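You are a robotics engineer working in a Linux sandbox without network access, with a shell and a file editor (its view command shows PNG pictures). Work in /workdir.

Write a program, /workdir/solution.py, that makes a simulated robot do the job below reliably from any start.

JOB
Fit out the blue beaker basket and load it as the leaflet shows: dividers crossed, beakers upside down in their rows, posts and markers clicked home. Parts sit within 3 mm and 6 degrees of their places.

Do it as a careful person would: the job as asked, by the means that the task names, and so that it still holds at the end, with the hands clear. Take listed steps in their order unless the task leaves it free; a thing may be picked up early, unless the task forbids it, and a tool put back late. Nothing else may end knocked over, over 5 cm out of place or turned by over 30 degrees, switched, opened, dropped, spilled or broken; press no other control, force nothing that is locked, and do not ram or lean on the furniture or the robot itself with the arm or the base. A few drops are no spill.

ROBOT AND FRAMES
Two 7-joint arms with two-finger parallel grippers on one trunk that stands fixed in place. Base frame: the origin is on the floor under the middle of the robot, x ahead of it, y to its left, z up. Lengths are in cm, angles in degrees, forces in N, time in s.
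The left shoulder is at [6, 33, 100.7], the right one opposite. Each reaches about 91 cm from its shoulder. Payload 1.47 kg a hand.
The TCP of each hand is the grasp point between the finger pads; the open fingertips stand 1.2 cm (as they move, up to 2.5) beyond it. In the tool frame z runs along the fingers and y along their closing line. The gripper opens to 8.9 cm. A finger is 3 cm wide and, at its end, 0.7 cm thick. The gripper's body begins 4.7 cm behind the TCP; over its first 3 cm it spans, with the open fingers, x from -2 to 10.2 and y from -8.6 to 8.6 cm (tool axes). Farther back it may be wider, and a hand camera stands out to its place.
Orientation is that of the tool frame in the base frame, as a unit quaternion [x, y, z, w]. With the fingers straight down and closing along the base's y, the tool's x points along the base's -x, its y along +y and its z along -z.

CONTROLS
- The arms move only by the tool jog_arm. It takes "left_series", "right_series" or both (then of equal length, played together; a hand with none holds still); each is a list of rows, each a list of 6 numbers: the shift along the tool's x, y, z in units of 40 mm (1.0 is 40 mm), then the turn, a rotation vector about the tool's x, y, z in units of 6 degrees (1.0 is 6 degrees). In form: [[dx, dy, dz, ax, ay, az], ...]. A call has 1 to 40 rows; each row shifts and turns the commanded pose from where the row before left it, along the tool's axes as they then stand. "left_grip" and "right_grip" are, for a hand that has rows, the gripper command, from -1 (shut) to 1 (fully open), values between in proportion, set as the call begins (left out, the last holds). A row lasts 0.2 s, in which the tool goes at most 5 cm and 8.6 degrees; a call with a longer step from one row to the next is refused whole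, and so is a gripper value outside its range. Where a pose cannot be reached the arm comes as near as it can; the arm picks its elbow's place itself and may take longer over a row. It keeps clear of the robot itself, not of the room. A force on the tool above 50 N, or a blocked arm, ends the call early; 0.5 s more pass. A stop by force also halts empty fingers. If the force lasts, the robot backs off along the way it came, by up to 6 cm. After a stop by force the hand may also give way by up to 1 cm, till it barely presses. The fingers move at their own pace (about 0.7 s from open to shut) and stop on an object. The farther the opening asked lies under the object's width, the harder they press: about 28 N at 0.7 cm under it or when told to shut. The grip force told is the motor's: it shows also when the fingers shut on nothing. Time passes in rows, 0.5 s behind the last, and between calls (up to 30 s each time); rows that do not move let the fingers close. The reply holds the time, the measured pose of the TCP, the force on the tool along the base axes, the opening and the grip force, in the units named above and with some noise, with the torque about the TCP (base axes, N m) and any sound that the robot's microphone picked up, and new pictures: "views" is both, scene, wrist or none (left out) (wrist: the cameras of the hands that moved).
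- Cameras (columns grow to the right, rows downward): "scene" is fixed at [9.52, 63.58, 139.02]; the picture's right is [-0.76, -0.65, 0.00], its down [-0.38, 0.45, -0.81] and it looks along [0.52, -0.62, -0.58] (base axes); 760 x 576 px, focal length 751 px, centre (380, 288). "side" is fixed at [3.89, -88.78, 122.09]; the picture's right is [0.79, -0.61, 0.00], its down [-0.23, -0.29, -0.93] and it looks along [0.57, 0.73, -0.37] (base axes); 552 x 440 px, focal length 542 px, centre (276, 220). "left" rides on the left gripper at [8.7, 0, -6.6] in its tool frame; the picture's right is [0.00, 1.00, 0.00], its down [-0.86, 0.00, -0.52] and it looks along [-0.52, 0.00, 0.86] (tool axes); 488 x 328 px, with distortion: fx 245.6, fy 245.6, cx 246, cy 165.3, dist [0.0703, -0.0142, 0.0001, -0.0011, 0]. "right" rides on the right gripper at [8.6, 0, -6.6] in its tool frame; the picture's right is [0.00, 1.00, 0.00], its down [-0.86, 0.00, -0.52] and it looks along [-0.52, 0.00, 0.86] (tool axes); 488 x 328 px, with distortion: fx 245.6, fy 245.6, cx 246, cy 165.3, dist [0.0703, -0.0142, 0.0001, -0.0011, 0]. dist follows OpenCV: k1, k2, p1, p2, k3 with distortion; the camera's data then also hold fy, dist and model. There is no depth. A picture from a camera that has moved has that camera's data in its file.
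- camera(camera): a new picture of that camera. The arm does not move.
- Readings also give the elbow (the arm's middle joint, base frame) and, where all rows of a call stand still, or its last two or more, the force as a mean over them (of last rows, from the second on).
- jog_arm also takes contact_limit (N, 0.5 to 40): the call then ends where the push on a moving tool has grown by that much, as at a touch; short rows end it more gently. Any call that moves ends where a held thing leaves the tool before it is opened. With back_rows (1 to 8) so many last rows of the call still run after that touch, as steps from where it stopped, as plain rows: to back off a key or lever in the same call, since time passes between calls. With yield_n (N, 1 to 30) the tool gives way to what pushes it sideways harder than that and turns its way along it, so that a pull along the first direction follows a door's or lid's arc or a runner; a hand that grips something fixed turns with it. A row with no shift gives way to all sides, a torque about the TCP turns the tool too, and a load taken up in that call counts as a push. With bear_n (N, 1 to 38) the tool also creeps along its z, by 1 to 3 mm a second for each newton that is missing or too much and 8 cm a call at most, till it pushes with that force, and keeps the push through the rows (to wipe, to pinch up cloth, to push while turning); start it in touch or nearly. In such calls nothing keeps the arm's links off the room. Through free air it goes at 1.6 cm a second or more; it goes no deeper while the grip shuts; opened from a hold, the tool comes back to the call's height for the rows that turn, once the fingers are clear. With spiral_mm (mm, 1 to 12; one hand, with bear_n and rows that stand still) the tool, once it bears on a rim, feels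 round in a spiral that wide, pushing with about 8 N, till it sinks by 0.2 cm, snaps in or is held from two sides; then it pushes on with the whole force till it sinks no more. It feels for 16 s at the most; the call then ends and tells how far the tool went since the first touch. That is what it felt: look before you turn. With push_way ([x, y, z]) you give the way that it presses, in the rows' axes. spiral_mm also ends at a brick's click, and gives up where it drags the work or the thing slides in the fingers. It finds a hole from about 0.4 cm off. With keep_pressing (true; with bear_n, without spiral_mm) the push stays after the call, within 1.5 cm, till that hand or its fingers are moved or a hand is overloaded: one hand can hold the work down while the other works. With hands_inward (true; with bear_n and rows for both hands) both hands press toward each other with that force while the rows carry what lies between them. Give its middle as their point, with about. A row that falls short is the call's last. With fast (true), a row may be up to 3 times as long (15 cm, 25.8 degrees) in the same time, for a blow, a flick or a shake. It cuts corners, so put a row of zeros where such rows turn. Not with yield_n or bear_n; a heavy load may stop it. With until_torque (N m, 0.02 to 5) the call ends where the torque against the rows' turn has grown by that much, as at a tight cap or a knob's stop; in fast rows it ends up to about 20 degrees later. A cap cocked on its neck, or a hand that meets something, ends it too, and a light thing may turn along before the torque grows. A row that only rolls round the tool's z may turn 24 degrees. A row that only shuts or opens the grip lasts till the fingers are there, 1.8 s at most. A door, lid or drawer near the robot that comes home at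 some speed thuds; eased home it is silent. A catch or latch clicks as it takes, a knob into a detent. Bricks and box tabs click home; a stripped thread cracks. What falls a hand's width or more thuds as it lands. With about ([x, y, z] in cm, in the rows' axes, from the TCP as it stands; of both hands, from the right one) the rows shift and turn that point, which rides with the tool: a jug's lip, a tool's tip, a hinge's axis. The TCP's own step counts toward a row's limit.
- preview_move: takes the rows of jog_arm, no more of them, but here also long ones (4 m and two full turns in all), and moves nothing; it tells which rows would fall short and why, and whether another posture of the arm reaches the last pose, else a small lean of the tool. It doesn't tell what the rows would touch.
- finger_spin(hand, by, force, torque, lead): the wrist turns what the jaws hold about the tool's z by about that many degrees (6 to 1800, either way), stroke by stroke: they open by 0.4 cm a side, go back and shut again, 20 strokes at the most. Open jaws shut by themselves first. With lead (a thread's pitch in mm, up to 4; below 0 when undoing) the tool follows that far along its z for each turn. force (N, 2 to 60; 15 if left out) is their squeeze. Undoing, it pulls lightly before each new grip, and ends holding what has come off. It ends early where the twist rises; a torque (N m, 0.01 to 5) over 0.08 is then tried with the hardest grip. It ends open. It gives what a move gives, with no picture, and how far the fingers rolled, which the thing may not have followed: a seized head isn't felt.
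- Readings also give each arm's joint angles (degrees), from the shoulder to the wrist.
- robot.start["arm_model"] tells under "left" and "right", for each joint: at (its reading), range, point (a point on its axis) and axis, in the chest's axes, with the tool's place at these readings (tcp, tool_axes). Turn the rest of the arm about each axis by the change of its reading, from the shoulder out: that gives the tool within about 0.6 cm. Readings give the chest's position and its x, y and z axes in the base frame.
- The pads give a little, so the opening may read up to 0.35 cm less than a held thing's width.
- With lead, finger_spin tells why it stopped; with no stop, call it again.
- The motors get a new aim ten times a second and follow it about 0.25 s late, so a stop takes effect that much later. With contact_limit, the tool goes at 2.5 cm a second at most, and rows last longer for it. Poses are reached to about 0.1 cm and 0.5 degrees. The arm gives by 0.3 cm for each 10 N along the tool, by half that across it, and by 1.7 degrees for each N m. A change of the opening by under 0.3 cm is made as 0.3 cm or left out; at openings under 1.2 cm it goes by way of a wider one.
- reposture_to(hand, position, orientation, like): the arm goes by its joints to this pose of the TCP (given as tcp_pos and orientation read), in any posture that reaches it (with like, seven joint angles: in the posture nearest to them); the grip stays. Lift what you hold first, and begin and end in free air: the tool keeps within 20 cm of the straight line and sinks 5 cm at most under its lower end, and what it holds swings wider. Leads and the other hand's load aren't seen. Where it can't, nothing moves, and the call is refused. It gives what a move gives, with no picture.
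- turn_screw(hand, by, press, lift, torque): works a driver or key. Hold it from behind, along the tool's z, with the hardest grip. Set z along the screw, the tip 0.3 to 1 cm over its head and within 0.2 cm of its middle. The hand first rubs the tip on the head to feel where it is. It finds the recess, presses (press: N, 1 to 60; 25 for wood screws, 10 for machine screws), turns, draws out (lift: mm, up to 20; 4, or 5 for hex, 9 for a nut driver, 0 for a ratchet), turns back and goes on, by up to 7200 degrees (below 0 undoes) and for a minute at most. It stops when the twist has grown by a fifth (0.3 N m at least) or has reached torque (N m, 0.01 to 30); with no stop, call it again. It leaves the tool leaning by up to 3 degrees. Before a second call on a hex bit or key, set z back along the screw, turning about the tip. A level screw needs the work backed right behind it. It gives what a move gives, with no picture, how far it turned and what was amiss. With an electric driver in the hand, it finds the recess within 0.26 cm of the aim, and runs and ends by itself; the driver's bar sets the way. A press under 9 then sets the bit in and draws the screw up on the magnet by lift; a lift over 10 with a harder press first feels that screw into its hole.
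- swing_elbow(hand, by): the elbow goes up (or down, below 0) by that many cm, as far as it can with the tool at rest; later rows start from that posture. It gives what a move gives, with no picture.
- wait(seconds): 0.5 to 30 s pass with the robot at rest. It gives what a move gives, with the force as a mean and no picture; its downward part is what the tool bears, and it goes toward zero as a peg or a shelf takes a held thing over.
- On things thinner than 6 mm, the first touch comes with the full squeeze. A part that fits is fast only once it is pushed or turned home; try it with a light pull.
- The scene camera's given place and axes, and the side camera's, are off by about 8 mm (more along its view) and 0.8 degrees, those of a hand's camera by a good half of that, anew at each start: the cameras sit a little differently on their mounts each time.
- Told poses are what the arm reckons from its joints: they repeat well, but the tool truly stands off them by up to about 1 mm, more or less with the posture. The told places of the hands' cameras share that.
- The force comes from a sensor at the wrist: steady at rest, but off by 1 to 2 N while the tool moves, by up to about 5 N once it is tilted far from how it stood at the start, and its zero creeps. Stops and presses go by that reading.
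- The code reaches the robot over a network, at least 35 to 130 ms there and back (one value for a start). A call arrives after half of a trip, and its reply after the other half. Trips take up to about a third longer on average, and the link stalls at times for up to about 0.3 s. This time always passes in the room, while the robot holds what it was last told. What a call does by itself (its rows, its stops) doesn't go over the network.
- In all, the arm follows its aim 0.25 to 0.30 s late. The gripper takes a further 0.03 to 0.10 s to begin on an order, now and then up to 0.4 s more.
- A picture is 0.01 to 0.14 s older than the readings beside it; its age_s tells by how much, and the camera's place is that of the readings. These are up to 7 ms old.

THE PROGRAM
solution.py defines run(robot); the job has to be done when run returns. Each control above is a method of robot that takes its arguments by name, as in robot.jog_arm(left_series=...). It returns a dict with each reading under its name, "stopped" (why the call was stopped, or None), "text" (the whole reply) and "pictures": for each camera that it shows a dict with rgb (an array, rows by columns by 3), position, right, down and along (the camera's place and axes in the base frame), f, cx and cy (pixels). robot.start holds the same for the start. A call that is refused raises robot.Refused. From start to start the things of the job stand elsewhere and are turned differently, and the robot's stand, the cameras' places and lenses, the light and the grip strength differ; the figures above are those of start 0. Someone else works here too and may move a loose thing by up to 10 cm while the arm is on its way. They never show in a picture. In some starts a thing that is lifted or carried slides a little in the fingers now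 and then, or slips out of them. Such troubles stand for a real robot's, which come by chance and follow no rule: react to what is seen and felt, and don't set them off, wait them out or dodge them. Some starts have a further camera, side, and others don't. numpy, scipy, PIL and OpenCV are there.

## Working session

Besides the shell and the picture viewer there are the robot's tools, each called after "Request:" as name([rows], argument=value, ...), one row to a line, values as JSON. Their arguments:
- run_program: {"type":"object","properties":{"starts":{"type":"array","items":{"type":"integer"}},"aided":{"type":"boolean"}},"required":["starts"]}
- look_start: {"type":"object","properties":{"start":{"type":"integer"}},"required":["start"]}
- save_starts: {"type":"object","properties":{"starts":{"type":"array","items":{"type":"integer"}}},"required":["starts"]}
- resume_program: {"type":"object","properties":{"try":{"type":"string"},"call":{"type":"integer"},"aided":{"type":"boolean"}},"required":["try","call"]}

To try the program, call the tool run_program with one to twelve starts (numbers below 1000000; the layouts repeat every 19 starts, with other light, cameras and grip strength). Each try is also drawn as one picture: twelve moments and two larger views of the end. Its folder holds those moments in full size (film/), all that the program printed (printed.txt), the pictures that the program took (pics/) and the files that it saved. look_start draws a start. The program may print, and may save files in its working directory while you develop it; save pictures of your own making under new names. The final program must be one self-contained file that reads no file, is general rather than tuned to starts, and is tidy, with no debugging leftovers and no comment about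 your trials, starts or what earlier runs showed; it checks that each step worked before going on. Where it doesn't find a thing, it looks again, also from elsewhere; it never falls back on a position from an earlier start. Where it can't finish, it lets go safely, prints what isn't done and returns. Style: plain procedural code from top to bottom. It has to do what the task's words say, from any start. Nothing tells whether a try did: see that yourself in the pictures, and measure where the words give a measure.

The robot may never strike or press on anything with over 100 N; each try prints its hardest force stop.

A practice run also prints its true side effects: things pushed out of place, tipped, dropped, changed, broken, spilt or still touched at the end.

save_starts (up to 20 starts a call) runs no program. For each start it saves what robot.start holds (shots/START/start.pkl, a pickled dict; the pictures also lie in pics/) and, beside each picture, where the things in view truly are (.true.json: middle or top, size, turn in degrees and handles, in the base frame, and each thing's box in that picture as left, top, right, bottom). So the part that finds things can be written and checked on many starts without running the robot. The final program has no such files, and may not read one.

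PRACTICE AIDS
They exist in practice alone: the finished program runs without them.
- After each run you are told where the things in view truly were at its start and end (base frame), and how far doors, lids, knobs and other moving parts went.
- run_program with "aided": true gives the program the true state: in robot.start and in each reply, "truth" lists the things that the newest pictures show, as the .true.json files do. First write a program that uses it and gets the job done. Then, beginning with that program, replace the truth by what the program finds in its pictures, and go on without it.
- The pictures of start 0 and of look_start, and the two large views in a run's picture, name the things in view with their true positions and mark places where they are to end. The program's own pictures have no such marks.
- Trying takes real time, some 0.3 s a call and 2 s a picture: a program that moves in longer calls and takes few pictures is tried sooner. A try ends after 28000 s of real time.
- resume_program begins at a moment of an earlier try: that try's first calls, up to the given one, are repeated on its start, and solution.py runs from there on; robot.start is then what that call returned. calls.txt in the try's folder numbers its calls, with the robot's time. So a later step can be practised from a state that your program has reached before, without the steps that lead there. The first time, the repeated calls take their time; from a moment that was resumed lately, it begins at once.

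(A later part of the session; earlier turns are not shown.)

View /workdir/v/s232.png

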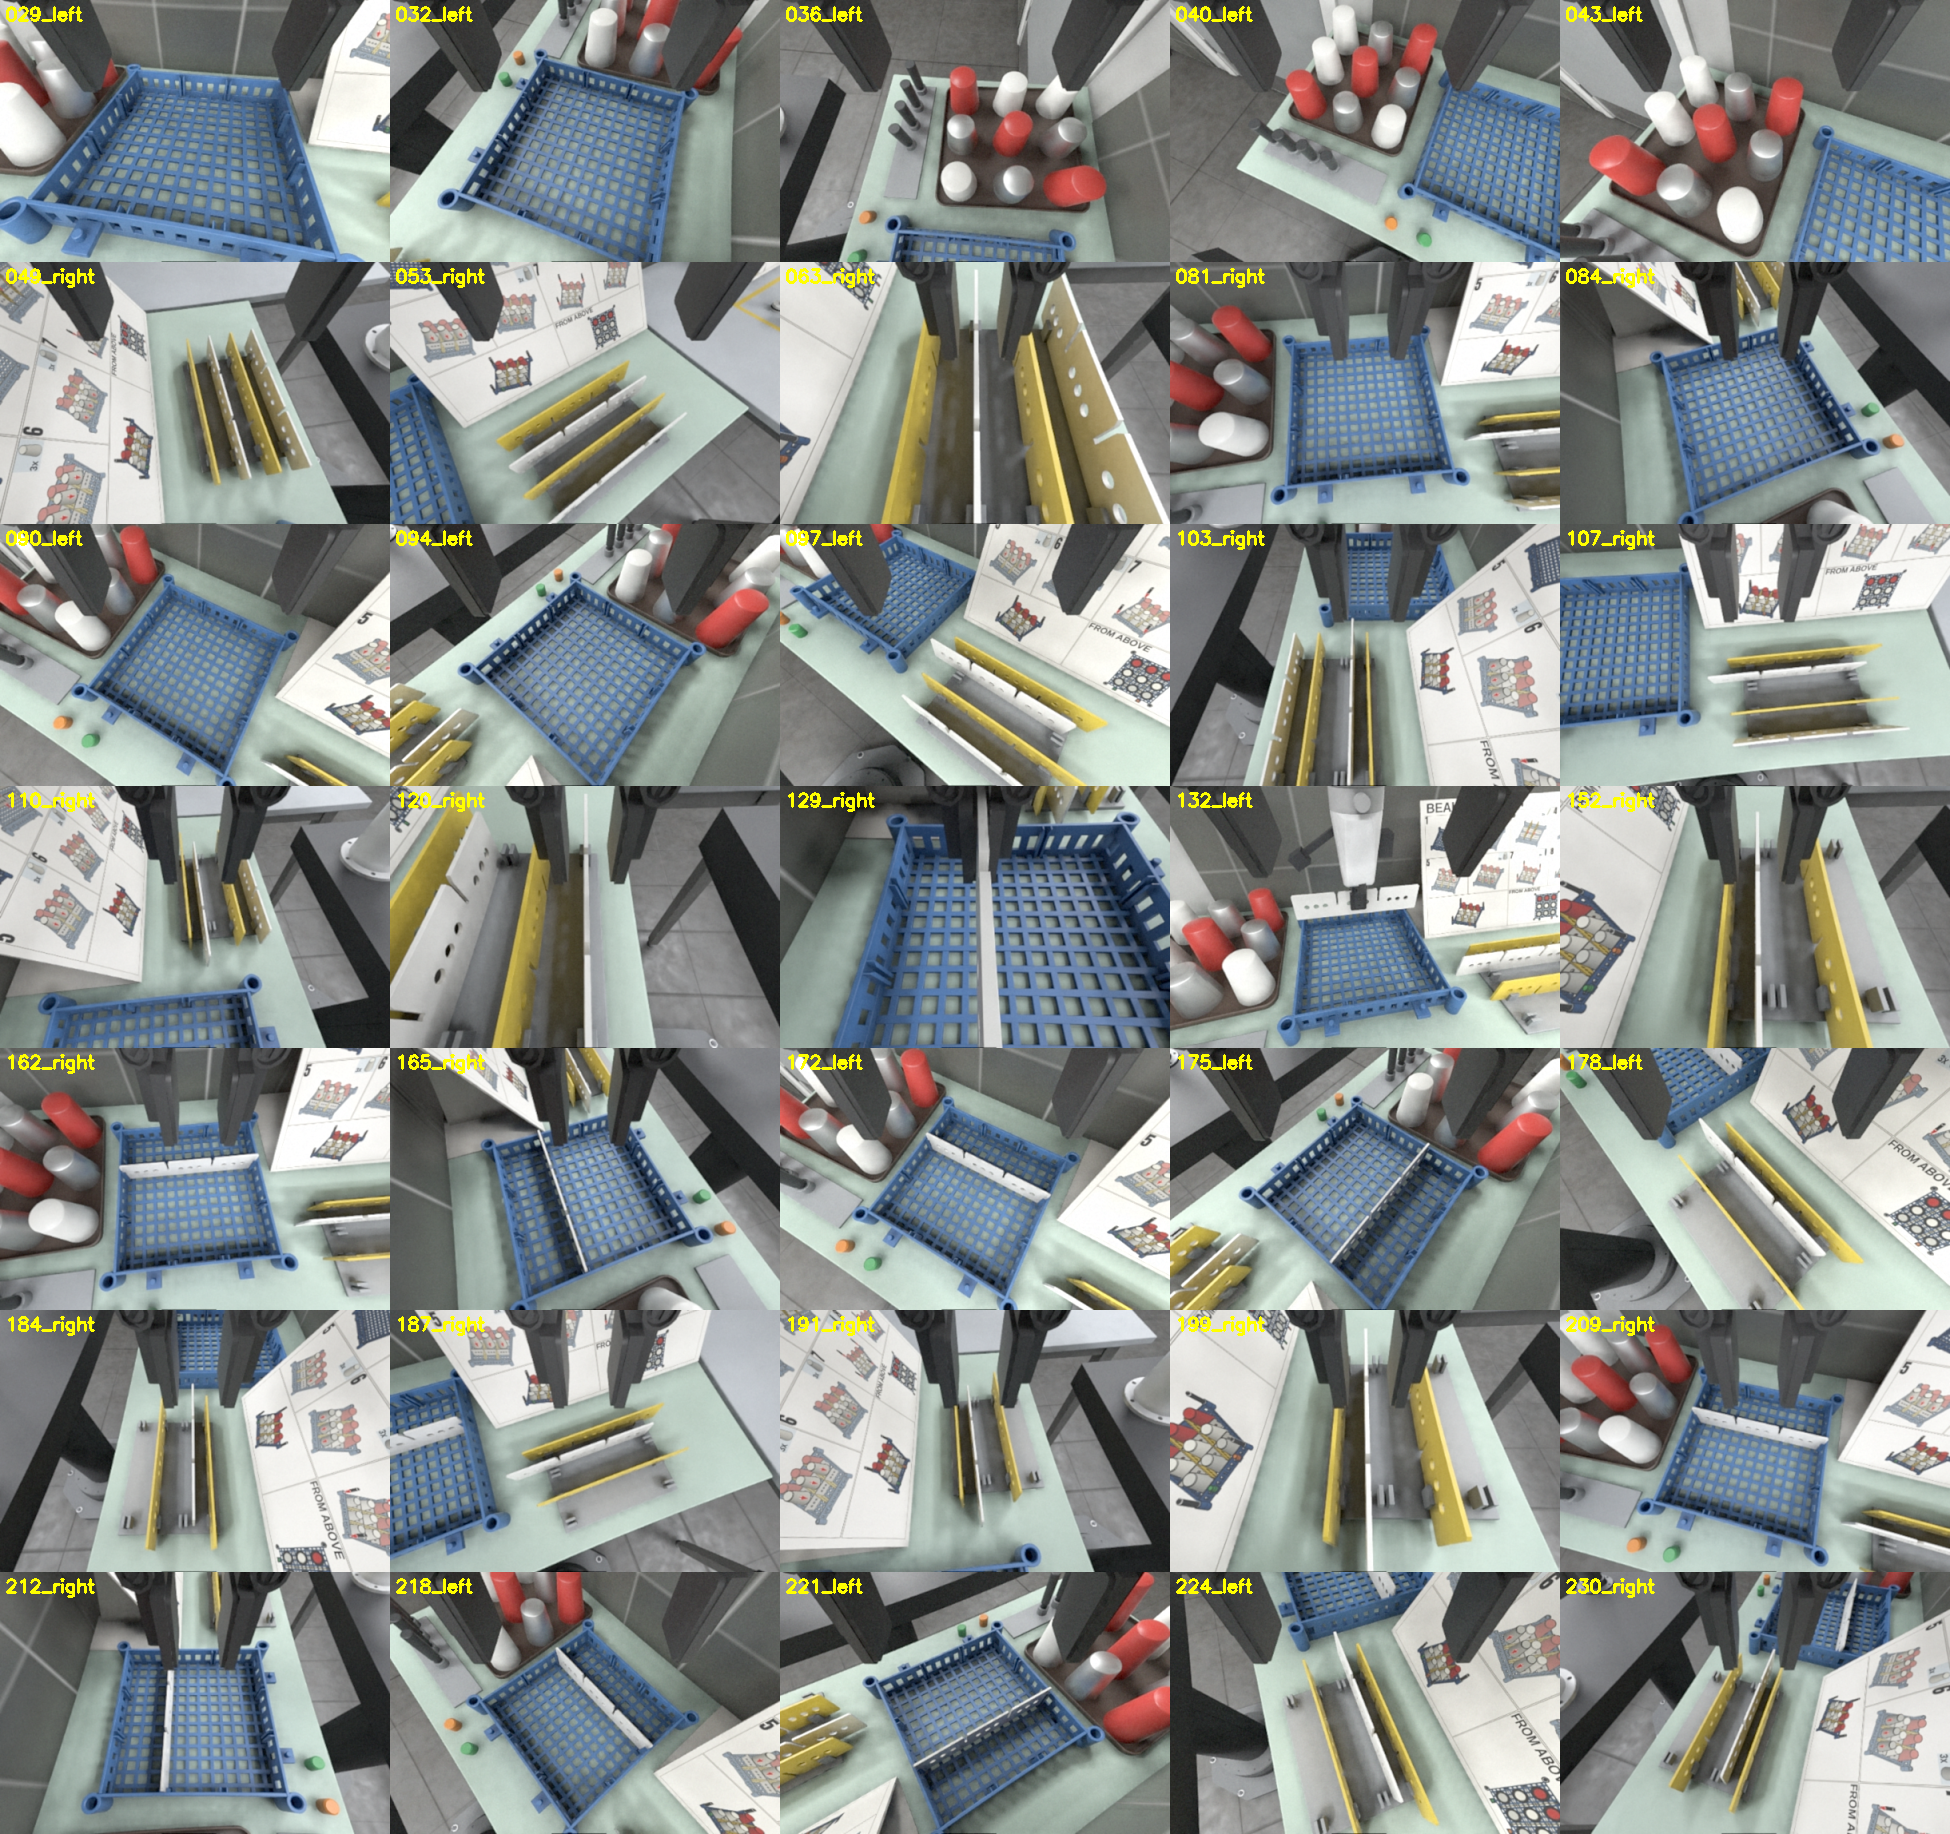

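View /workdir/runs/051_start232/film.png

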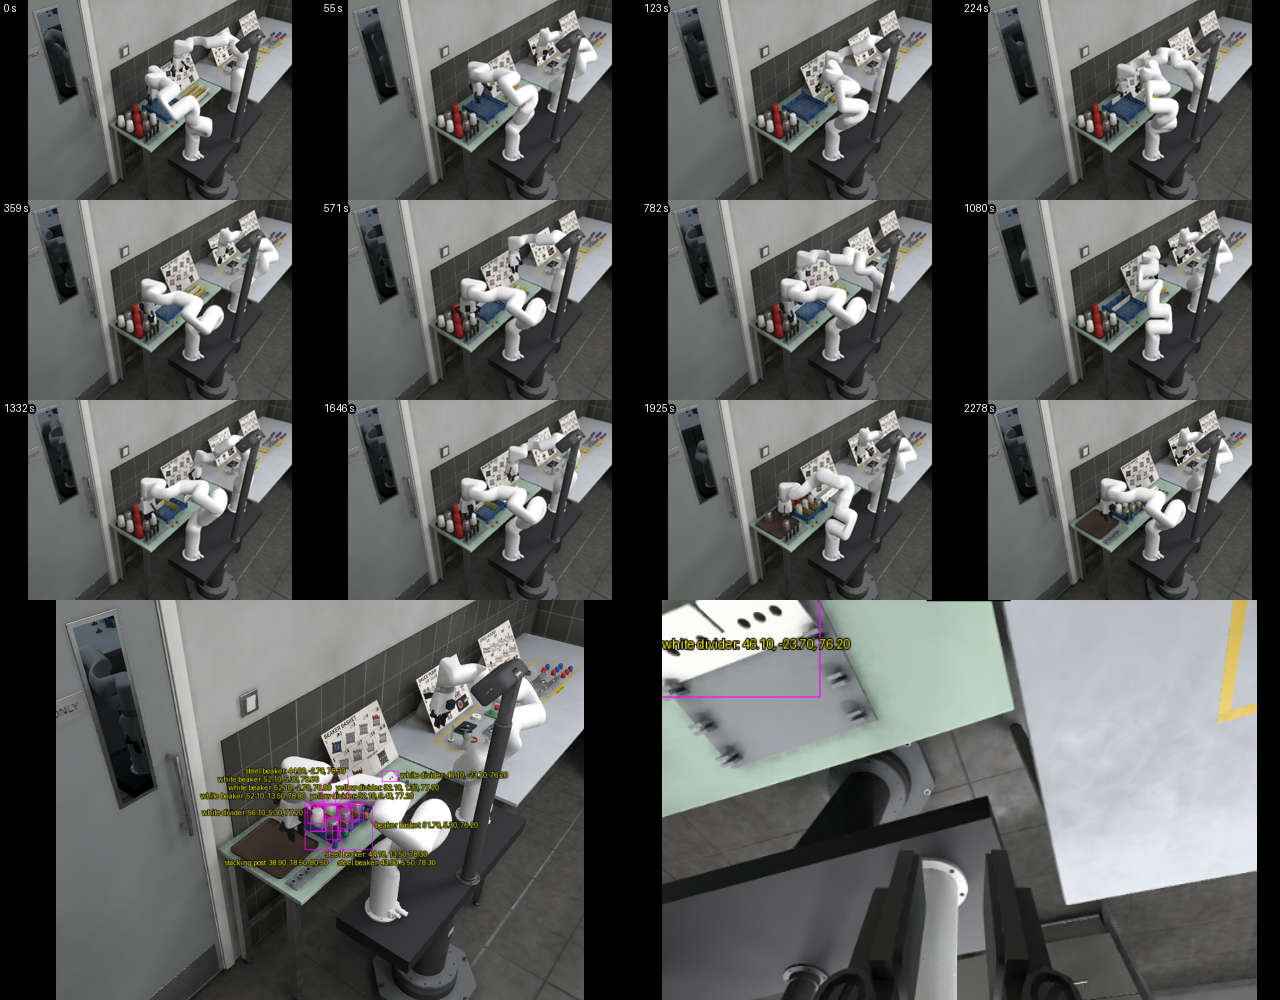

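```bash
cd /workdir && grep -n "the fingers met something" solution.py; grep -n "^def .*divider" solution.py; n=$(grep -n "^def take_divider\|^def pick_divider\|^def grip_divider" solution.py | head -1 | cut -d: -f1); [ -n "$n" ] && sed -n "${n},$((n+75))p" solution.py; sed -n 60,80p runs/051_start232/calls.txt | cut -c1-200; sed -n 148,160p runs/051_start232/calls.txt | cut -c1-200
```

```text
1817:        return "the fingers met something"
150:def divider_shape(slots_up):
1089:def slots_shown(divider, pictures, things):
1197:def divider_holds(kind):
1455:def strokes(job, hand, divider, way):
1476:def plan_shove(job, divider):
1782:def straighten(divider):
1918:def seat_divider(job, hand, goal, attempt):
60 123.1 s jog_arm
61 123.2 s preview_move
62 127.3 s jog_arm
63 127.5 s preview_move
64 128.3 s jog_arm
65 132.2 s jog_arm
66 132.3 s camera
67 132.5 s preview_move
68 136.3 s jog_arm
69 136.5 s camera
70 136.7 s preview_move
71 142.1 s jog_arm
72 142.3 s preview_move
73 146.2 s jog_arm
74 146.4 s camera
75 146.6 s preview_move
76 150.4 s jog_arm
77 150.6 s camera
78 151.8 s preview_move
79 155.8 s jog_arm
80 155.9 s camera
148 286.1 s jog_arm
149 286.2 s camera
150 287.3 s preview_move
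151 291.9 s jog_arm
152 292.1 s camera
153 292.3 s preview_move
154 300.1 s jog_arm
155 300.3 s preview_move
156 304.1 s jog_arm
157 304.2 s camera
158 304.4 s preview_move
159 313.1 s jog_arm
160 313.2 s camera
```

```bash
cd /workdir && sed -n 1190,1235p solution.py; echo ......; sed -n 1740,1850p solution.py; echo ......; grep -n "opening\|\.open\b" solution.py | head -60
```

```text
        if placing and (rank == 0 or abs(pitch) >= 30) or pitch % 15 == 0:
            for aside in (0,) + (asides if abs(pitch) <= 45 and rank == 0 and height > top / 2 else ()):
                tips = shift(aside, 0, height) @ pointing(0, pitch) @ shift(z=beyond)
                bite = beyond + 1.25 * abs(np.cos(np.radians(pitch)))
                yield tips, heights[height] + 0.5 * rank + 0.7 * abs(aside), placing, bite


def divider_holds(kind):
    """Ways to take a divider, told as for a round part: by its faces over any edge, or by its two long edges."""
    top = HEIGHT[kind]
    edges = [(shift(x, 0, top), abs(x) / 3, abs(x) <= 2) for x in (0, -2, 2, -6.5, 6.5, -9.5, 9.5)]
    edges += [(upside_down(kind) @ shift(x, 0, top), 0.3 + abs(x) / 8, False) for x in (0, -3.5, 3.5, -7, 7, -10, 10)]
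    edges += [(shift(12.03 * way, 0, top / 2) @ turn("y", 90 * way), 1.5, False) for way in (-1, 1)]
    for (edge, cost, placing), (depth, shallow) in itertools.product(edges, ((3.0, 0), (1.2, 0.9), (0.2, 2.0))):
        for pitch in range(-45, 46, 5 if placing else 15):
            tips = edge @ shift(z=-depth) @ pointing(0, pitch) @ shift(z=1.1)
            yield tips, cost + shallow, placing and depth > 1, depth + 1.1
    for x, side, pitch in itertools.product((0, -3.5, 3.5, -7, 7, -10, 10), (-90, 90), range(-40, 41, 20)):
        for beyond, slant in itertools.product((1.3, 0.45), (0, -20, 20)):
            depth = beyond + top / 2 * np.sin(np.radians(abs(slant)))
            tips = turn("x", side + slant) @ pointing(0, pitch) @ shift(z=depth)
            yield shift(x, 0, top / 2) @ tips, 1.5 - beyond / 2 + abs(slant) / 15, False, depth + 0.3


@functools.cache
def grips(kind):
    """All the ways to take a part. Each has the tool's pose in the part's frame, and the fingers' widths.
    A slim part that lies in a gap can also be taken with the fingers barely open."""
    found = []
    for tips, cost, placing, bite in (divider_holds if kind in DIVIDERS else round_holds)(kind):
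        local = apply(inverse(tips), part_skin(kind))
        between = local[(np.abs(local[:, 0]) < 1.4) & (local[:, 2] < 0)]
        width = round(2 * np.abs(between[:, 1]).max(), 1)
        pose = tips @ shift(z=-fingertips(width))
        if between[:, 2].min() > -6.0 and clearances([pose], PALM_SKIN, [new_thing(kind, np.eye(4))])[0] > 0.6:
            found.append({"pose": pose, "width": width, "open": round(max(width + 1.3, 2.2), 1),
                          "cost": cost, "placing": placing, "bite": bite})
    across = [grip for grip in found if family(kind) in ("post", "marker") and abs(grip["pose"][2, 2]) < 0.6]
    return found + [{**grip, "open": round(grip["width"] + 0.5, 1), "cost": max(grip["cost"] + 0.5, 1.3),
                     "placing": False} for grip in across]


@functools.cache
def twists(kind, step=10):
    """The turns about its own axis that leave a part as it was."""
    return np.array([turn("z", angle) for angle in range(0, 360, 180 if kind in DIVIDERS else step)])
......
            if missing(job, kind) and kind not in MARKERS:
                least = 0.35 if kind == "post" else 0.5
                for thing in search_upright(job, kind, pictures, missing(job, kind), least, 3):
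                    settle(thing, pictures, without(job["things"], thing))
        find_all_fallen(job, kinds, pictures, radius)
        if not any(missing(job, kind) for kind in PARTS):
            break
    check_beakers(job)


# ---------------------------------------------------------------- taking and placing

def holds(job, hand):
    """Whether the fingers are as far apart as the held part is wide."""
    width = job["held"][hand]["grip"]["width"]
    return max(0.15, width - 0.65) < opening(job, hand) < width + 0.9


def close_on(job, hand, thing, grip):
    """Shut the fingers on a part, which centres itself between them. Tells whether they hold it."""
    miss = as_step(inverse(tool(job, hand)) @ thing["pose"] @ grip["pose"])
    set_fingers(job, hand, 0)
    thing["in hand"], thing["grip"] = nudge(miss * (1, 0, 1, 0, 1, 0)) @ inverse(grip["pose"]), grip
    job["held"][hand] = thing
    return holds(job, hand)


def let_go(job, hand):
    """Open the fingers and draw them back."""
    thing, job["held"][hand] = job["held"][hand], None
    set_fingers(job, hand, thing["grip"]["open"])
    glide(job, hand, [backed(job["aim"][hand], RETREAT)], 1.2)


def deepest(job, thing, grip):
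    """The tool's pose for a grip on a fallen part: a little deeper, or else short of an edge beside it that the
    fingers would clamp too."""
    tools = [backed(thing["pose"] @ grip["pose"], back) for back in np.arange(-0.15, 0.5, 0.05)]
    wide, shut = (clearances(tools, points, without(job["things"], thing)) for points in shutting(grip))
    return next(itertools.compress(tools, shut > np.minimum(wide - 0.05, 0.08)), tools[-1])


def straighten(divider):
    """A divider that seems to lean a little is to be gripped straight: canted, it would jam in the rack and lift it."""
    cant = np.degrees(np.arctan2(divider["pose"][2, 1], divider["pose"][2, 2]))
    if abs(cant) < 6:
        divider["pose"] = divider["pose"] @ shift(*middle(divider)) @ turn("x", -cant) @ shift(*-middle(divider))


def take(job, plan):
    """Check that a part is where it was seen, grip it and lift it. Tells what went wrong, or None."""
    hand, thing, grip = plan["hand"], plan["thing"], plan["grip"]
    fallen = "fallen" in thing
    thing["pose"] = thing["came from"] = plan["start"]
    vacate(job, thing)
    watched = thing["kind"] in DIVIDERS and hand == "right" and not fallen
    if not watched:
        park(job, other(hand))
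    set_fingers(job, hand, grip["open"])
    job["failed"][hand].append(thing["pose"] @ grip["pose"])
    trouble = travel(job, hand, backed(thing["pose"] @ grip["pose"], APPROACH))
    if trouble or not in_reach(job, hand, [thing["pose"] @ grip["pose"]]):
        return trouble or NO_WAY
    if watched:
        stand_by(job, "left", thing["kind"])
    before, picture = position(thing), snap(job, hand)
    spread = (0.3, 0.3, 0.06, 1.0, 1.0, 1.0) if fallen else (0.3, 0.3, 0, 0, 0, 1.0 if thing["kind"] in DIVIDERS else 0)
    if showing(thing, [picture], job["things"], 20):
        match = fit(thing, [picture], job["things"], spread, (8, 5, 3, 2))
        if match < (0.25 if fallen else 0.4) or np.linalg.norm(position(thing) - before) > 0.6:
            return "not where it was seen"
    if thing["kind"] in DIVIDERS:
        straighten(thing)
    pose = deepest(job, thing, grip) if fallen else thing["pose"] @ grip["pose"]
    touched = glide(job, hand, [backed(pose, 4.0), pose], 0.4, contact_limit=4)
    if touched and np.linalg.norm(tool(job, hand)[:3, 3] - pose[:3, 3]) > (1.0 if fallen else 0.5):
        glide(job, hand, [backed(pose, APPROACH)], 1.2)
        return "the fingers met something"
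    if not close_on(job, hand, thing, grip) or opening(job, hand) > 1.04 * grip["width"] + 0.06:
        let_go(job, hand)
        return "the fingers didn't close on it alone"
    glide(job, hand, [raised(job["aim"][hand], 3.0)], 0.6)
    if not holds(job, hand):
        return "lost"
    job["failed"][hand].pop()
    return None


def stand_by(job, hand, kind):
    """Bring a hand to where its camera sees both the basket and a part that hangs over it, a divider from its side."""
    yaw = 10 if kind == "white divider" else 50
    go_and_face(job, hand, job["basket"]["pose"][:3, 3] + (0, 0, 8), 38, -yaw if hand == "left" else yaw, 20)


def measure_in_hand(job, hand, pictures):
    """Find how a part sits in the fingers, where it may have slid or swung, if the pictures show it well enough."""
    thing, frame = job["held"][hand], tool(job, hand) @ shift(z=1.2)
    frame = frame @ turn("y", np.degrees(np.arctan2(frame[2, 0], frame[2, 2])))
    loosely = (0.3, 0.03, 0.4, 0.3, 4.0 if "fallen" in thing else 1.5, 0.3)
    spread = loosely if "fallen" in thing or len(pictures) > 1 else (0.05, 0.03, 0.2, 0.3, 0.6, 0.3)
    others, tries = without(job["things"], thing), [dict(thing)]
    marks = [fit(tries[0], pictures, others, spread, (10, 6, 3, 2), frame)]
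    if marks[0] < (0.62 if thing["kind"] in DIVIDERS else 0.5) and thing["kind"] not in MARKERS:
        slides = itertools.product(np.arange(-2, 2.1, 0.4), np.arange(-2, 3.7, 0.4), range(-45, 46, 3))
        poses = frame @ nudge([(x, 0, z, 0, angle, 0) for x, z, angle in slides]) @ inverse(frame) @ thing["pose"]
        tries.append({**thing, "pose": best_pose(thing, poses, pictures, others, 0.3)})
        marks.append(fit(tries[1], pictures, others, loosely, (6, 4, 3, 2), frame) - 0.2)
    if max(marks) > 0.25:
        thing["pose"] = tries[np.argmax(marks)]["pose"]
        thing["in hand"] = inverse(tool(job, hand)) @ thing["pose"]

......
331:def opening(job, hand):
374:    return opening(job, hand)
483:    points = hand_skin(round(opening(job, hand), 1))
492:    return without(job["things"], job["held"][hand]) + [hand_at(tool(job, other(hand)), opening(job, other(hand)))]
627:        picture["own"] = [new_thing("fingers", picture["tool"], finger_shape(round(opening(job, camera), 1)))]
881:    pad = opening(job, hand) / 2
1127:    """The outline of a divider or a marker leaves open which way it lies: its openings tell that. In doubt, a divider
1755:    return max(0.15, width - 0.65) < opening(job, hand) < width + 0.9
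1818:    if not close_on(job, hand, thing, grip) or opening(job, hand) > 1.04 * grip["width"] + 0.06:
1868:        side["own"].append(hand_at(tool(job, hand), opening(job, hand)))
2094:        picture["own"].append(hand_at(tool(job, hand), opening(job, hand)))
```

```bash
cd /workdir && sed -n 1236,1400p solution.py; echo ......; sed -n 355,376p solution.py; grep -n "def hand_skin" -A22 solution.py; grep -n "def finger_shape" -A16 solution.py
```

```text
def backed(tools, by):
    """Tool poses drawn back from what they grip: as nearly straight up as open fingers can slide along it."""
    tools = np.array(tools)
    closing = tools[..., :3, 1]
    way = (0, 0, 1) - closing * closing[..., 2:] - 2 * np.abs(closing[..., 2:]) * tools[..., :3, 2]
    tools[..., :3, 3] += by * unit(way)
    return tools


def shutting(grip):
    """The hand's points as it begins to shut, and as it goes on to the end, with the fingers at their final length."""
    widths = grip["open"], round((grip["open"] + grip["width"]) / 2, 1), grip["width"]
    first, *later = (hand_skin(width) + (0, 0, fingertips(grip["width"]) - fingertips(width)) for width in widths)
    return first, np.concatenate(later)


def tilt_cost(tools):
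    tilt = apart(tools[..., :3, 2], np.array((0, 0, -1)))
    return np.where(tilt < 62, 0.5 * (tilt / 28) ** 2, np.inf)


def stances(job, hand, thing, poses, grip, things, tight=False, loaded=True):
    """The ways for a hand to come to a grip on a part that has one of some poses, and to go again. It comes `loaded`
    with the part, or else open. If it is `tight`, the fingertips may touch what the part lies on, but mustn't catch on
    anything as they shut, and had better get past its widest place. Gives the part's pose turned to suit each way,
    its cost, and the wrist's roll."""
    poses = (np.asarray(poses)[:, None] @ twists(thing["kind"])).reshape(-1, 4, 4)
    tools = poses @ grip["pose"]
    lever = poses[:, :3, :3] @ (middle(thing) - apply(grip["pose"], (0, 0, fingertips(grip["width"]) - 1)))
    costs = (tilt_cost(tools) + 0.15 * np.linalg.norm(lever[:, :2], axis=1)
             + np.maximum(arm_cost(job, hand, tools), arm_cost(job, hand, backed(tools, APPROACH))))
    for failed in job["failed"][hand]:
        distances = np.linalg.norm(tools[:, :3, 3] - failed[:3, 3], axis=1)
        costs += (distances < 4) + 3 * ((distances < 1.5) & (np.abs(tools[:, :3, 1] @ failed[:3, 1]) > 0.9))
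    points, room = hand_skin(grip["open"]), np.full(len(tools), 9.0)
    first, least = (0.4, 0.08) if tight else (0, 0.25)
    coming = hand_skin(grip["width"]) if loaded else points
    checks = [(points[::9], first, 0, things), (coming, APPROACH, 3, things), (coming, APPROACH, 0, things)]
    checks += [(points, back, 0, things) for back in (first, 1.5, 3.0, RETREAT)]
    checks += [(some, first, 0, without(things, job["table"])) for some in shutting(grip) if tight]
    for some, back, rise, near in checks:
        left = np.isfinite(costs) & (room > least)
        if left.any():
            room[left] = np.minimum(room[left], clearances(raised(backed(tools[left], back), rise), some, near, 1.3))
    costs = costs + np.where(room > least, np.maximum(1.3 - room, 0) ** 2, np.inf)
    usable = np.isfinite(costs)
    if tight and grip["bite"] < 0.7 and usable.any():
        short = sum(0.2 * (clearances(backed(tools[usable], back), points, things) < 0.05) for back in (0, 0.2))
        costs[usable] += 5 * np.maximum(0.3 + short - grip["bite"], 0)
    return poses[usable], costs[usable], arm_strain(job, hand, tools)[3][usable]


def least_tilt_cost(kind, poses, grip):
    return tilt_cost(np.asarray(poses)[:, None] @ twists(kind) @ grip["pose"]).min()


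def ways_to_take(job, hand, thing, grip, things):
    """The stances for taking a part as it lies; they are kept until the next step of the work."""
    key = hand, id(grip), thing["pose"].tobytes(), sum(known["pose"] for known in things).tobytes()
    if key not in job["stances"]:
        others, tight = without(things, thing), "fallen" in thing
        job["stances"][key] = stances(job, hand, thing, [thing["pose"]], grip, others, tight, loaded=False)
    return job["stances"][key]


def plan_move(job, choices, goals, things, hands=HANDS, placing=True):
    """The best way for one hand to take one of some parts and set it down at one of some poses, or None."""
    best, kind = {"cost": np.inf}, choices[0]["kind"]
    at_goal = things if len(choices) > 1 else without(things, choices[0])
    poses = [thing["pose"] for thing in choices]
    bounds = [(grip["cost"] + least_tilt_cost(kind, poses, grip), least_tilt_cost(kind, goals, grip), grip)
              for grip in grips(kind) if grip["placing"] or not placing]
    bounds.sort(key=lambda bound: bound[0] + bound[1])
    for (to_take, to_put, grip), hand in itertools.product(bounds, hands):
        if to_take + to_put + 0.5 >= best["cost"]:
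            break
        if len(choices) == 1 and not len(ways_to_take(job, hand, choices[0], grip, things)[0]):
            continue
        ends, end_costs, end_rolls = stances(job, hand, choices[0], goals, grip, at_goal, not placing)
        for thing in choices if len(ends) and to_take + end_costs.min() < best["cost"] else ():
            starts, start_costs, rolls = ways_to_take(job, hand, thing, grip, things)
            costs = (grip["cost"] + (start_costs + np.abs(rolls - present_roll(job, hand)) / 900)[:, None] + end_costs
                     + np.abs(rolls[:, None] - end_rolls) / 200
                     + np.linalg.norm(ends[:, :3, 3] - position(thing), axis=1) / 100)
            if costs.size and costs.min() < best["cost"]:
                first, last = np.unravel_index(costs.argmin(), costs.shape)
                best = {"cost": costs.min(), "hand": hand, "thing": thing, "grip": grip,
                        "start": starts[first], "end": ends[last]}
    return best if np.isfinite(best["cost"]) else None


def picks(job, thing, things):
    """All the ways to pick a part up, the best first."""
    found = []
    for grip, hand in itertools.product(grips(thing["kind"]), HANDS):
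        if np.isfinite(least_tilt_cost(thing["kind"], [thing["pose"]], grip)):
            starts, costs, _ = ways_to_take(job, hand, thing, grip, things)
            if len(costs):
                found.append({"cost": grip["cost"] + costs.min(), "hand": hand, "thing": thing, "grip": grip,
                              "start": starts[costs.argmin()]})
    return sorted(found, key=lambda pick: pick["cost"])


def finishing_grips(job, hand, thing, goal):
    """The best grips with which a hand can put a part into its place, each with the whole cost of that."""
    found = []
    for grip in grips(thing["kind"]):
        if grip["placing"] and least_tilt_cost(thing["kind"], [goal], grip) < 1.4:
            costs = stances(job, hand, thing, [goal], grip, without(job["things"], thing))[1]
            if len(costs):
                found.append((grip["cost"] + costs.min(), grip))
    return sorted(found, key=lambda pair: pair[0])[:40]


def second_grips(kind, held, width, offers):
    """Of some grips and their costs, those that the other hand can take on a part while the first holds it with the
    tool's pose `held` in the part's frame. Gives each with its pose turned to suit, the best first."""
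    giver, found = [hand_at(held, width)], []
    for cost, grip in offers:
        tools = twists(kind, 30) @ grip["pose"]
        angles = apart(tools[:, :3, 2], held[:3, 2])
        room = np.where(np.abs(angles - 90) < 26, 9.0, 0)
        for step, ahead, away in ((9, 0, 0), (1, 0, 0), (1, 2, 0), (1, 4.5, 0), (1, 0, 2), (1, 0, 4.5)):
            left = room > 0.6
            if left.any():
                moved = shift(*(away * held[:3, 2])) @ tools[left] @ shift(z=-ahead)
                room[left] = np.minimum(room[left], clearances(moved, hand_skin(grip["open"])[::step], giver))
        costs = cost + 2 * np.maximum(1.6 - room, 0) ** 2 + ((angles - 85) / 25) ** 2
        found += [(costs[k], {**grip, "pose": tools[k]}) for k in np.flatnonzero(room > 0.6)]
    return sorted(found, key=lambda pair: pair[0])


def meetings(job, thing, tools):
    """Poses low over the table at which both hands can hold a part, given their poses in its frame; the best first."""
    left, right = (tools[hand][:3, 2] for hand in HANDS)
    up, side = -unit(left + right), unit(right - left)
    frame = shift(*(tools["left"][:3, 3] + tools["right"][:3, 3]) / 2)
    frame[:3, :3] = np.c_[np.cross(side, up), side, up]
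    choices = list(itertools.product((9, 15, 21), range(-24, 25, 12), (7, 10, 13, 16, 19, 23), (-30, 0, 30), (0, -15)))
    poses = np.array([shift(job["table"]["pose"][0, 3] + x, y, job["level"] + z) @ turn("z", yaw) @ turn("y", pitch)
                      for x, y, z, yaw, pitch in choices]) @ inverse(frame)
    costs = np.array([z / 6 + abs(yaw) / 60 + abs(pitch) / 30 + abs(x - 15) / 12 for x, _, z, yaw, pitch in choices])
    for hand in HANDS:
        costs += tilt_cost(poses @ tools[hand]) / 3
        costs += np.maximum(*(arm_cost(job, hand, poses @ tools[hand] @ shift(z=-back)) for back in (0, APPROACH)))
    points = np.concatenate([apply(tools[hand], hand_skin(6.0)[::3]) for hand in HANDS]
                            + [part_skin(thing["kind"])[::3]])
    for k in np.argsort(costs)[:np.isfinite(costs).sum()]:
        if clearances([poses[k]], points, without(job["things"], thing))[0] > 2.2:
            yield poses[k]


def plan_pass(job, hand, thing, held, width, finishing, twice):
    """A grip for the other hand on a part that this one holds, with which it can put the part into its place or,
    with `twice`, hand it back for that. Gives the cost and the grip, or None."""
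    kind = thing["kind"]
    plain = [(grip["cost"], grip) for grip in grips(kind) if grip["cost"] < 1.3][::3]
    for cost, grip in second_grips(kind, held, width, plain if twice else finishing[other(hand)])[:12]:
        if next(meetings(job, thing, {hand: held, other(hand): grip["pose"]}), None) is not None:
            if not twice or plan_pass(job, other(hand), thing, grip["pose"], grip["open"], finishing, False):
                return cost, grip
    return None

......

def glide(job, hand, poses, step=3.0, **options):
    """Lead the tool through some poses. Tells why it stopped short, or None."""
    rows = rows_through(job["aim"][hand], poses, step, 7.0)
    stopped = None
    while rows and not stopped:
        reply = jog(job, hand, rows[:40], **options)
        stopped = reply["stopped"] or ("fell short" if "short" in reply["text"] else None)
        rows = rows[40:]
    job["aim"][hand] = poses[-1]
    miss = as_step(inverse(poses[-1]) @ tool(job, hand))
    off_aim = np.linalg.norm(miss[:3]) > 0.3 or np.linalg.norm(miss[3:]) > 1.2
    if stopped or (off_aim and np.linalg.norm(force(job, hand)) < 4):
        job["aim"][hand] = tool(job, hand)
    return stopped


def set_fingers(job, hand, width):
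    jog(job, hand, [[0.0] * 6], **{hand + "_grip": float(np.clip(2 * width / FULL_OPEN - 1, -1, 1))})
    return opening(job, hand)


270:def hand_skin(width):
271-    return np.r_[skin(finger_shape(width), 0.7), PALM_SKIN]
272-
273-
274-@functools.cache
275-def part_skin(kind):
276-    return skin(SHAPES[kind], 0.6)
277-
278-
279-def hand_at(pose, width):
280-    return new_thing("hand", pose, finger_shape(round(width, 1)) + PALM)
281-
282-
283-def gaps(points, things, far=2.5):
284-    """For each point, how far it is from the nearest of the things (at most `far`; below 0 inside one)."""
285-    flat = points.reshape(-1, 3)
286-    gap = np.full(len(flat), far)
287-    bounds = flat.min(0, initial=np.inf) - far, flat.max(0, initial=-np.inf) + far
288-    for thing in things:
289-        lows, highs = (np.array([part[end] for part in thing["shape"]]) for end in ("low", "high"))
290-        centre = apply(thing["pose"], (lows.min(0) + highs.max(0)) / 2)
291-        half = np.abs(thing["pose"][:3, :3]) @ (highs.max(0) - lows.min(0)) / 2
292-        if (centre + half < bounds[0]).any() or (centre - half > bounds[1]).any():
222:def finger_shape(width):
223-    tip, pad = fingertips(width), width / 2
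224-    parts = []
225-    for side in (-1, 1):
226-        blade = [(1.25, 0, 0), (1.25, 0.7, 0), (1.5, 0, 0.3), (1.5, 0.7, 0.3), (1.5, 0, 4.0), (1.5, 1.1, 4.0)]
227-        knuckle = [(1.5, 0.2, 4.0), (1.5, 1.6, 3.9), (1.2, 3.1, 5.5), (1.2, 3.2, 6.7), (1.5, 0.5, 5.5)]
228-        link = [(0.9, 3.2, 5.6), (0.9, 4.2, 7.0), (0.9, 4.0, 9.5), (0.9, 0.8, 7.0)]
229-        parts += [solid([(k * x, side * (pad + y), tip - z) for x, y, z in corners for k in (-1, 1)])
230-                  for corners in (blade, knuckle, link)]
231-    return parts
232-
233-
234-def palm_shape():
235-    """The gripper's body, the box on its back, the camera with its bracket, and the wrist."""
236-    body = [(k * x, side * y, z) for x, y, z in ((2.0, 3.5, -4.7), (3.4, 5.3, -9.0), (3.8, 4.2, -15.0))
237-            for k in (-1, 1) for side in (-1, 1)]
238-    mount = shift(8.7, 0, -6.6) @ turn("y", -31)
```

```bash
cd /workdir && sed -n 1400,1530p solution.py; grep -n "^def fit_part\|^def run\|^def fit_all\|^def place" solution.py; n=$(grep -n "^def run" solution.py | cut -d: -f1); sed -n "$((n-125)),\$p" solution.py
```

```text
def plan_relay(job, thing, goal):
    """A way to pick a part up from which it can be passed from hand to hand and then put into its place, or None."""
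    ways, best = picks(job, thing, job["things"]), {"cost": np.inf}
    finishing = {hand: finishing_grips(job, hand, thing, goal) for hand in HANDS if ways}
    for twice, count in ((False, 30), (True, 5)):
        for way in [way for way in ways if finishing[way["hand"] if twice else other(way["hand"])]][:count]:
            if way["cost"] + 5 * twice < best["cost"]:
                passed = plan_pass(job, way["hand"], thing, way["grip"]["pose"], way["grip"]["open"], finishing, twice)
                if passed and way["cost"] + passed[0] + 5 * twice < best["cost"]:
                    best = {**way, "cost": way["cost"] + passed[0] + 5 * twice, "finishing": finishing}
    return best if np.isfinite(best["cost"]) else None


def spots(job, thing):
    """Some free level places on the tray and the table for a part to stand on, the most open ones first."""
    poses = on_table(job, 2.5, 0)
    inset = apply(inverse(job["table"]["pose"]), poses[:, :3, 3])
    poses = poses[(inset[:, 0] > 4) & (np.abs(inset[:, 1] + TABLE_LENGTH / 2) < TABLE_LENGTH / 2 - 7)]
    for tray in [thing for thing in job["things"] if thing["kind"] == "tray"]:
        poses = np.r_[poses, [tray["pose"] @ shift(x, y) for x in (-9, 0, 9) for y in (-8.2, 0, 8.2)]]
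    others, radius = without(job["things"], thing), max(thing["shape"][0]["high"][0] + 0.4, 2.5)
    column = skin([revolved([(radius, 0.2), (radius + 1, 4), (radius + 1, 10)], sides=12)], 1.5)
    poses = poses[clearances(poses, column, others) > 0.1]
    openness = np.minimum(gaps(poses[:, :3, 3] + (0, 0, 5), without(others, job["table"]), 12), 12)
    to_edge = np.minimum(apply(inverse(job["table"]["pose"]), poses[:, :3, 3])[:, 0], 10)
    return peaks(poses, 20 + openness + to_edge - np.linalg.norm(poses[:, :3, 3] - position(thing), axis=1) / 8, 7, 10)


def plan_aside(job, thing, goal=None, later=None, away_from=()):
    """A way to stand a beaker or a marker on a free spot, well away from some things. If there is a goal, it has to
    be able to go there from that spot, among the things as they are or as they will be `later`."""
    free = spots(job, thing) if thing["kind"] in BEAKERS + MARKERS else []
    free = [spot for spot in free if gaps(spot[None, :3, 3], away_from, 10.0)[0] > 9]
    for _ in range(3):
        plan = plan_move(job, [thing], free, job["things"], placing=False) if free else None
        if not plan or goal is None:
            return plan
        if plan_move(job, [new_thing(thing["kind"], plan["end"])], [goal], without(later or job["things"], thing)):
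            return plan
        free = [spot for spot in free if np.linalg.norm(spot[:3, 3] - plan["end"][:3, 3]) > 9]
    return None


def plan_laying(job, thing):
    """A way to lay a round part on its side on an open spot, with its top toward the robot."""
    radius = thing["shape"][0]["high"][0]
    goals = [shift(*spot[:3, 3]) @ shift(z=radius) @ turn("z", yaw) @ turn("y", 90) @ shift(*-middle(thing))
             for spot in spots(job, thing)[:3] for yaw in (150, 180, 210)]
    if not goals or thing["kind"] in DIVIDERS:
        return None
    return plan_move(job, [thing], goals, job["things"], placing=False)


def strokes(job, hand, divider, way):
    """Strokes of the shut fingers that push a divider along by one end: the tool's poses on each, and their costs."""
    along = way * unit(divider["pose"][:3, 0] * (1, 1, 0))
    yaw, points = np.degrees(np.arctan2(along[1], along[0])), hand_skin(0)
    touches = [shift(*apply(divider["pose"], (-12.03 * way, 0, height))) for height in np.arange(0.5, 5, 0.3)]
    hands = [shift(z=-0.9) @ turn("z", yaw) @ turn("x", roll) @ pointing(facing, pitch) @ shift(z=-fingertips(0))
             for roll, facing, pitch in itertools.product((0, -10, 10, -20, 20), (0, 180), (0, -20, 20))]
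    tools = (np.array(touches)[:, None] @ hands).reshape(-1, 4, 4)
    paths = nudge(np.outer(np.linspace(-3.2, SHOVE - 1.5, 6), np.r_[along, 0, 0, 0])) @ tools[:, None]
    ends = [paths[:, -1], paths[:, 0], raised(paths[:, 0], APPROACH)]
    costs = tilt_cost(tools) + 15 * tools[:, 2, 1] ** 2 + np.max([arm_cost(job, hand, poses) for poses in ends], 0)
    room, others = np.where(np.isfinite(costs), 9.0, 0), without(job["things"], divider)
    checks = [(paths[:, -1], points[::9], others)] + [(paths[:, k], points, others) for k in range(5, 0, -1)]
    checks += [(raised(paths[:, 0], rise), points, job["things"]) for rise in (0, 3, APPROACH)]
    for poses, some, things in checks:
        left = room > 0.15
        if left.any():
            room[left] = np.minimum(room[left], clearances(poses[left], some, things, 1.0))
    return paths, costs + np.where(room > 0.15, 6 * (1 - room) ** 2, np.inf)


def plan_shove(job, divider):
    """A way to push a divider lengthwise out from between other things, so that its end can be gripped, or None."""
    best, others = {"cost": np.inf}, without(job["things"], divider)
    points = apply(divider["pose"], part_skin(divider["kind"]))
    for way in (-1, 1):
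        step = SHOVE * way * unit(divider["pose"][:3, 0] * (1, 1, 0))
        moved = {**divider, "pose": shift(*step) @ divider["pose"]}
        blocked = any(gaps(points + step, [near]).min() < min(gaps(points, [near]).min() - 0.4, 0.3) for near in others)
        on_top = gaps(position(moved)[None] + step, [job["table"]], 9.0)[0] < position(moved)[2] - job["level"] + 0.1
        for pick, hand in itertools.product(picks(job, moved, others)[:1] if on_top and not blocked else (), HANDS):
            paths, costs = strokes(job, hand, divider, way)
            if pick["cost"] + costs.min() < best["cost"]:
                best = {"cost": pick["cost"] + costs.min(), "hand": hand, "path": paths[costs.argmin()]}
    return best if np.isfinite(best["cost"]) else None


# ---------------------------------------------------------------- looking about

# Views of a hand's camera: the point that it faces, told from the basket's middle, its distance, yaw and pitch.
BASKET_VIEWS = {"right": ((0, 0, 36, -25, -10), (0, 0, 28, -15, 15), (0, 0, 33, -130, -5)),
                "left": ((0, 0, 36, 0, -10), (0, 0, 28, 10, 15), (0, 0, 33, 110, -5))}
TABLE_VIEWS = {"left": ((-2, 28, 40, 95, -10), (-8, 24, 40, 25, -10), (8, 24, 36, 25, 0)),
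               "right": ((-4, -33, 36, -100, -5), (-5, -34, 36, -35, 0))}
OVERVIEWS = {"right": ((0, 0, 38, -25, -10), (0, 0, 36, -130, -5)), "left": ((0, 0, 38, 10, -10), (0, 0, 36, 110, -5))}


def look_about(job, views, swing=0, above=TALLEST):
    """Take pictures from some views, keeping above anything unknown that may stand on the table."""
    pictures = []
    blanket = new_thing("blanket", shift(z=job["level"]), [box((0, 150), (-150, 150), (-9, above))])
    job["things"].append(blanket)
    for hand in views:
        park(job, other(hand))
        for x, y, distance, yaw, pitch in views[hand]:
            go_and_face(job, hand, job["centre"] + (x, y, 0), distance, yaw + swing, pitch)
            pictures.append(snap(job, hand))
    job["things"] = without(job["things"], blanket)
    return pictures


def look_around(job, point, distance, swing=0, above=TALLEST):
    """Take pictures of a point on the table from several sides."""
    x, y = point[:2] - job["centre"][:2]
    near, far = HANDS if point[1] > 0 else HANDS[::-1]
    side = 1 if near == "left" else -1
    views = {far: [(x, y, distance, -30 * side, 0)] if abs(point[1]) < 25 else [],
             near: [(x, y, distance, yaw * side, pitch) for yaw, pitch in ((-70, 0), (25, -15), (115, 0))]}
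    return look_about(job, views, swing, above)


def measure_basket(job, pictures, guess):
    """Calibrate the hand cameras on the basket. Gives its pose, or None if the pictures don't agree on one."""
    balance_colours(job, guess, pictures)
    for picture in pictures:
        develop(job, picture)
1172:def places():
2252:def run(robot):


def move(job, plan):
    return take(job, plan) or set_down(job, plan["hand"], plan["end"])


def shove(job, plan):
    """Push a part along with the shut fingers, and lift them away. Tells how it went."""
    hand, start, end = plan["hand"], plan["path"][0], plan["path"][-1]
    park(job, other(hand))
    set_fingers(job, hand, 0)
    trouble = travel(job, hand, raised(start, APPROACH))
    if trouble:
        return trouble
    if not glide(job, hand, [start], 0.4, contact_limit=4):
        glide(job, hand, [end], 0.3, contact_limit=6)
    glide(job, hand, [start, raised(start, APPROACH)], 0.8)
    return "pushed along to free its end"


def in_the_way(job, place):
    """The loose parts that take up room in a place or over it."""
    points = apply(goal_of(job, place), part_skin(place["kind"]))
    points = np.concatenate([points + (0, 0, rise) for rise in (0, 3, 6)])
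    return [thing for thing in loose(job) if gaps(points, [thing]).min() < 0.3]


def neighbours(job, thing):
    """The beakers and loose markers that stand close around a part, the nearest first."""
    movable = [near for near in without(job["things"], thing) if near["kind"] in BEAKERS]
    movable += [near for near in without(loose(job), thing) if near["kind"] in MARKERS]
    distances = [gaps(apply(thing["pose"], part_skin(thing["kind"])), [near], 6.0).min() for near in movable]
    return [movable[k] for k in np.argsort(distances) if distances[k] < 5]


def hemmed_in(job):
    """A way to move a marker aside that the hands could no longer get at once the basket is loaded, or None."""
    later = without(job["things"], *[thing for thing in loose(job) if thing["kind"] not in MARKERS])
    later += [new_thing(place["kind"], goal_of(job, place)) for place in job["places"] if place["kind"] not in MARKERS]
    for place in job["places"]:
        for marker in loose(job, place["kind"]) if place["kind"] in MARKERS else ():
            direct = plan_move(job, [marker], [goal_of(job, place)], later)
            if not direct or direct["cost"] > 6:
                plan = plan_aside(job, marker, goal_of(job, place), later)
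                if plan:
                    return plan
    return None


def work_on(job, place):
    """One step toward filling a place. Gives the part that it dealt with, and what went wrong or None."""
    job["stances"] = {}
    blockers, choices, goal = in_the_way(job, place), loose(job, place["kind"]), goal_of(job, place)
    plan = hemmed_in(job) if place is job["places"][0] and place["tries"] < 4 else None
    if plan:
        return plan["thing"], move(job, plan)
    for blocker in blockers:
        if blocker["kind"] != place["kind"] or len(blockers) > 1:
            plan = plan_aside(job, blocker) or plan_laying(job, blocker)
            if plan:
                return blocker, move(job, plan)
    fallen = [thing for thing in choices if "fallen" in thing]
    first = fallen[:1] if place["tries"] < 5 else without(choices, *fallen)
    choices = [thing for thing in blockers if thing["kind"] == place["kind"]][:1] or first or fallen[:1] or choices
    if not choices:
        place["tries"] += 2
        return None, "not found"
    plan = plan_move(job, choices, [goal], job["things"], ("right",)) if place["kind"] in DIVIDERS else None
    plan = plan or plan_move(job, choices, [goal], job["things"])
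    if plan and (plan["cost"] < 7 or "fallen" not in plan["thing"]):
        return plan["thing"], take(job, plan) or put(job, plan["hand"], place, inverse(goal) @ plan["end"])
    return rescue(job, choices[0], place, plan)


def rescue(job, thing, place, direct):
    """One step for a part that no hand can well take straight to its place. Gives the same as work_on."""
    goal, laying = goal_of(job, place), plan_laying(job, thing)
    in_gap = laying and laying["grip"]["open"] < laying["grip"]["width"] + 1
    plan = plan_aside(job, thing, goal) or (laying if in_gap else None)
    if plan:
        return thing, move(job, plan)
    plan = plan_relay(job, thing, goal) if thing["kind"] not in MARKERS else None
    if plan:
        return thing, relay(job, plan, place)
    if direct:
        return thing, take(job, direct) or put(job, direct["hand"], place, inverse(goal) @ direct["end"])
    plan = plan_shove(job, thing) if thing["kind"] in DIVIDERS else None
    if plan:
        return thing, shove(job, plan)
    clearing = (plan_aside(job, neighbour, away_from=[thing]) for neighbour in neighbours(job, thing))
    plan = laying or next(filter(None, clearing), None)
    if plan:
        return plan["thing"], move(job, plan)
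    place["tries"] += 2
    return thing, "out of reach"


def recover(job, thing, place):
    """After trouble with a part: free the hands, and find out how things stand."""
    for hand in HANDS:
        if job["held"][hand] is not None:
            give_up_hold(job, hand)
    if thing is not None:
        forget(job, thing)
    look_again(job, job["last seen"].get((thing or place)["kind"], job["centre"]), 20 * (place["tries"] % 3))


def fill_places(job):
    """Work on the first open place until it is filled or has been tried too often, and so on."""
    while True:
        place = next((place for place in job["places"] if place["thing"] is None and place["tries"] < MOST_TRIES), None)
        if place is None:
            return
        while place["thing"] is None and place["tries"] < MOST_TRIES:
            place["tries"] += 1
            try:
                thing, trouble = work_on(job, place)
            except job["robot"].Refused as refusal:
                thing, trouble = None, str(refusal)
            if trouble:
                print(f"{place['kind']}: {trouble}")
            if trouble and (trouble != NO_WAY or any(job["held"].values())):
                recover(job, thing, place)


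def run(robot):
    job = {"robot": robot, "readings": dict(robot.start), "heard": "", "balance": {}, "things": [], "places": places(),
           "held": dict.fromkeys(HANDS), "failed": {hand: [] for hand in HANDS}, "last seen": {},
           "chance": np.random.default_rng(0)}
    job["aim"] = {hand: tool(job, hand) for hand in HANDS}
    job["mount"] = {hand: inverse(tool(job, hand)) @ told_pose(robot.start["pictures"][hand]) for hand in HANDS}
    job["shoulder"] = {hand: np.add(robot.start["chest position"], robot.start["arm_model"][hand]["point"][1])
                       for hand in HANDS}
    if survey(job):
        for _ in range(3):
            fill_places(job)
            pictures = look_about(job, OVERVIEWS)
            follow_basket(job, pictures)
            check_known(job, pictures)
            check_beakers(job)
            if all(place["thing"] is not None or place["tries"] >= MOST_TRIES for place in job["places"]):
                break
    for hand in HANDS:
        park(job, hand)
    undone = [place["kind"] for place in job["places"] if place["thing"] is None]
    print("Not done: " + ", ".join(undone) if undone else "The basket is fitted out and loaded.")
```

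```bash
cd /workdir && cmp solution.py old/solution_final6.py && cmp solution.py runs/051_start232/solution.py && cmp solution.py runs/050_start296/solution.py && python -m py_compile solution.py && echo "tested version, compiles"; grep -n "truth\|open(\|pickle\|imwrite\|np.load" solution.py; grep -h "lost" runs/050_*/printed.txt runs/051_*/printed.txt | sort | uniq -c; grep -L "fitted out and loaded" runs/050_*/printed.txt runs/051_*/printed.txt
```

```text
tested version, compiles
      1 orange marker: lost
      1 post: lost
      2 red beaker: lost
      3 steel beaker: lost
      2 white beaker: lost
      2 white divider: lost
      2 yellow divider: lost
runs/051_start232/printed.txt
```

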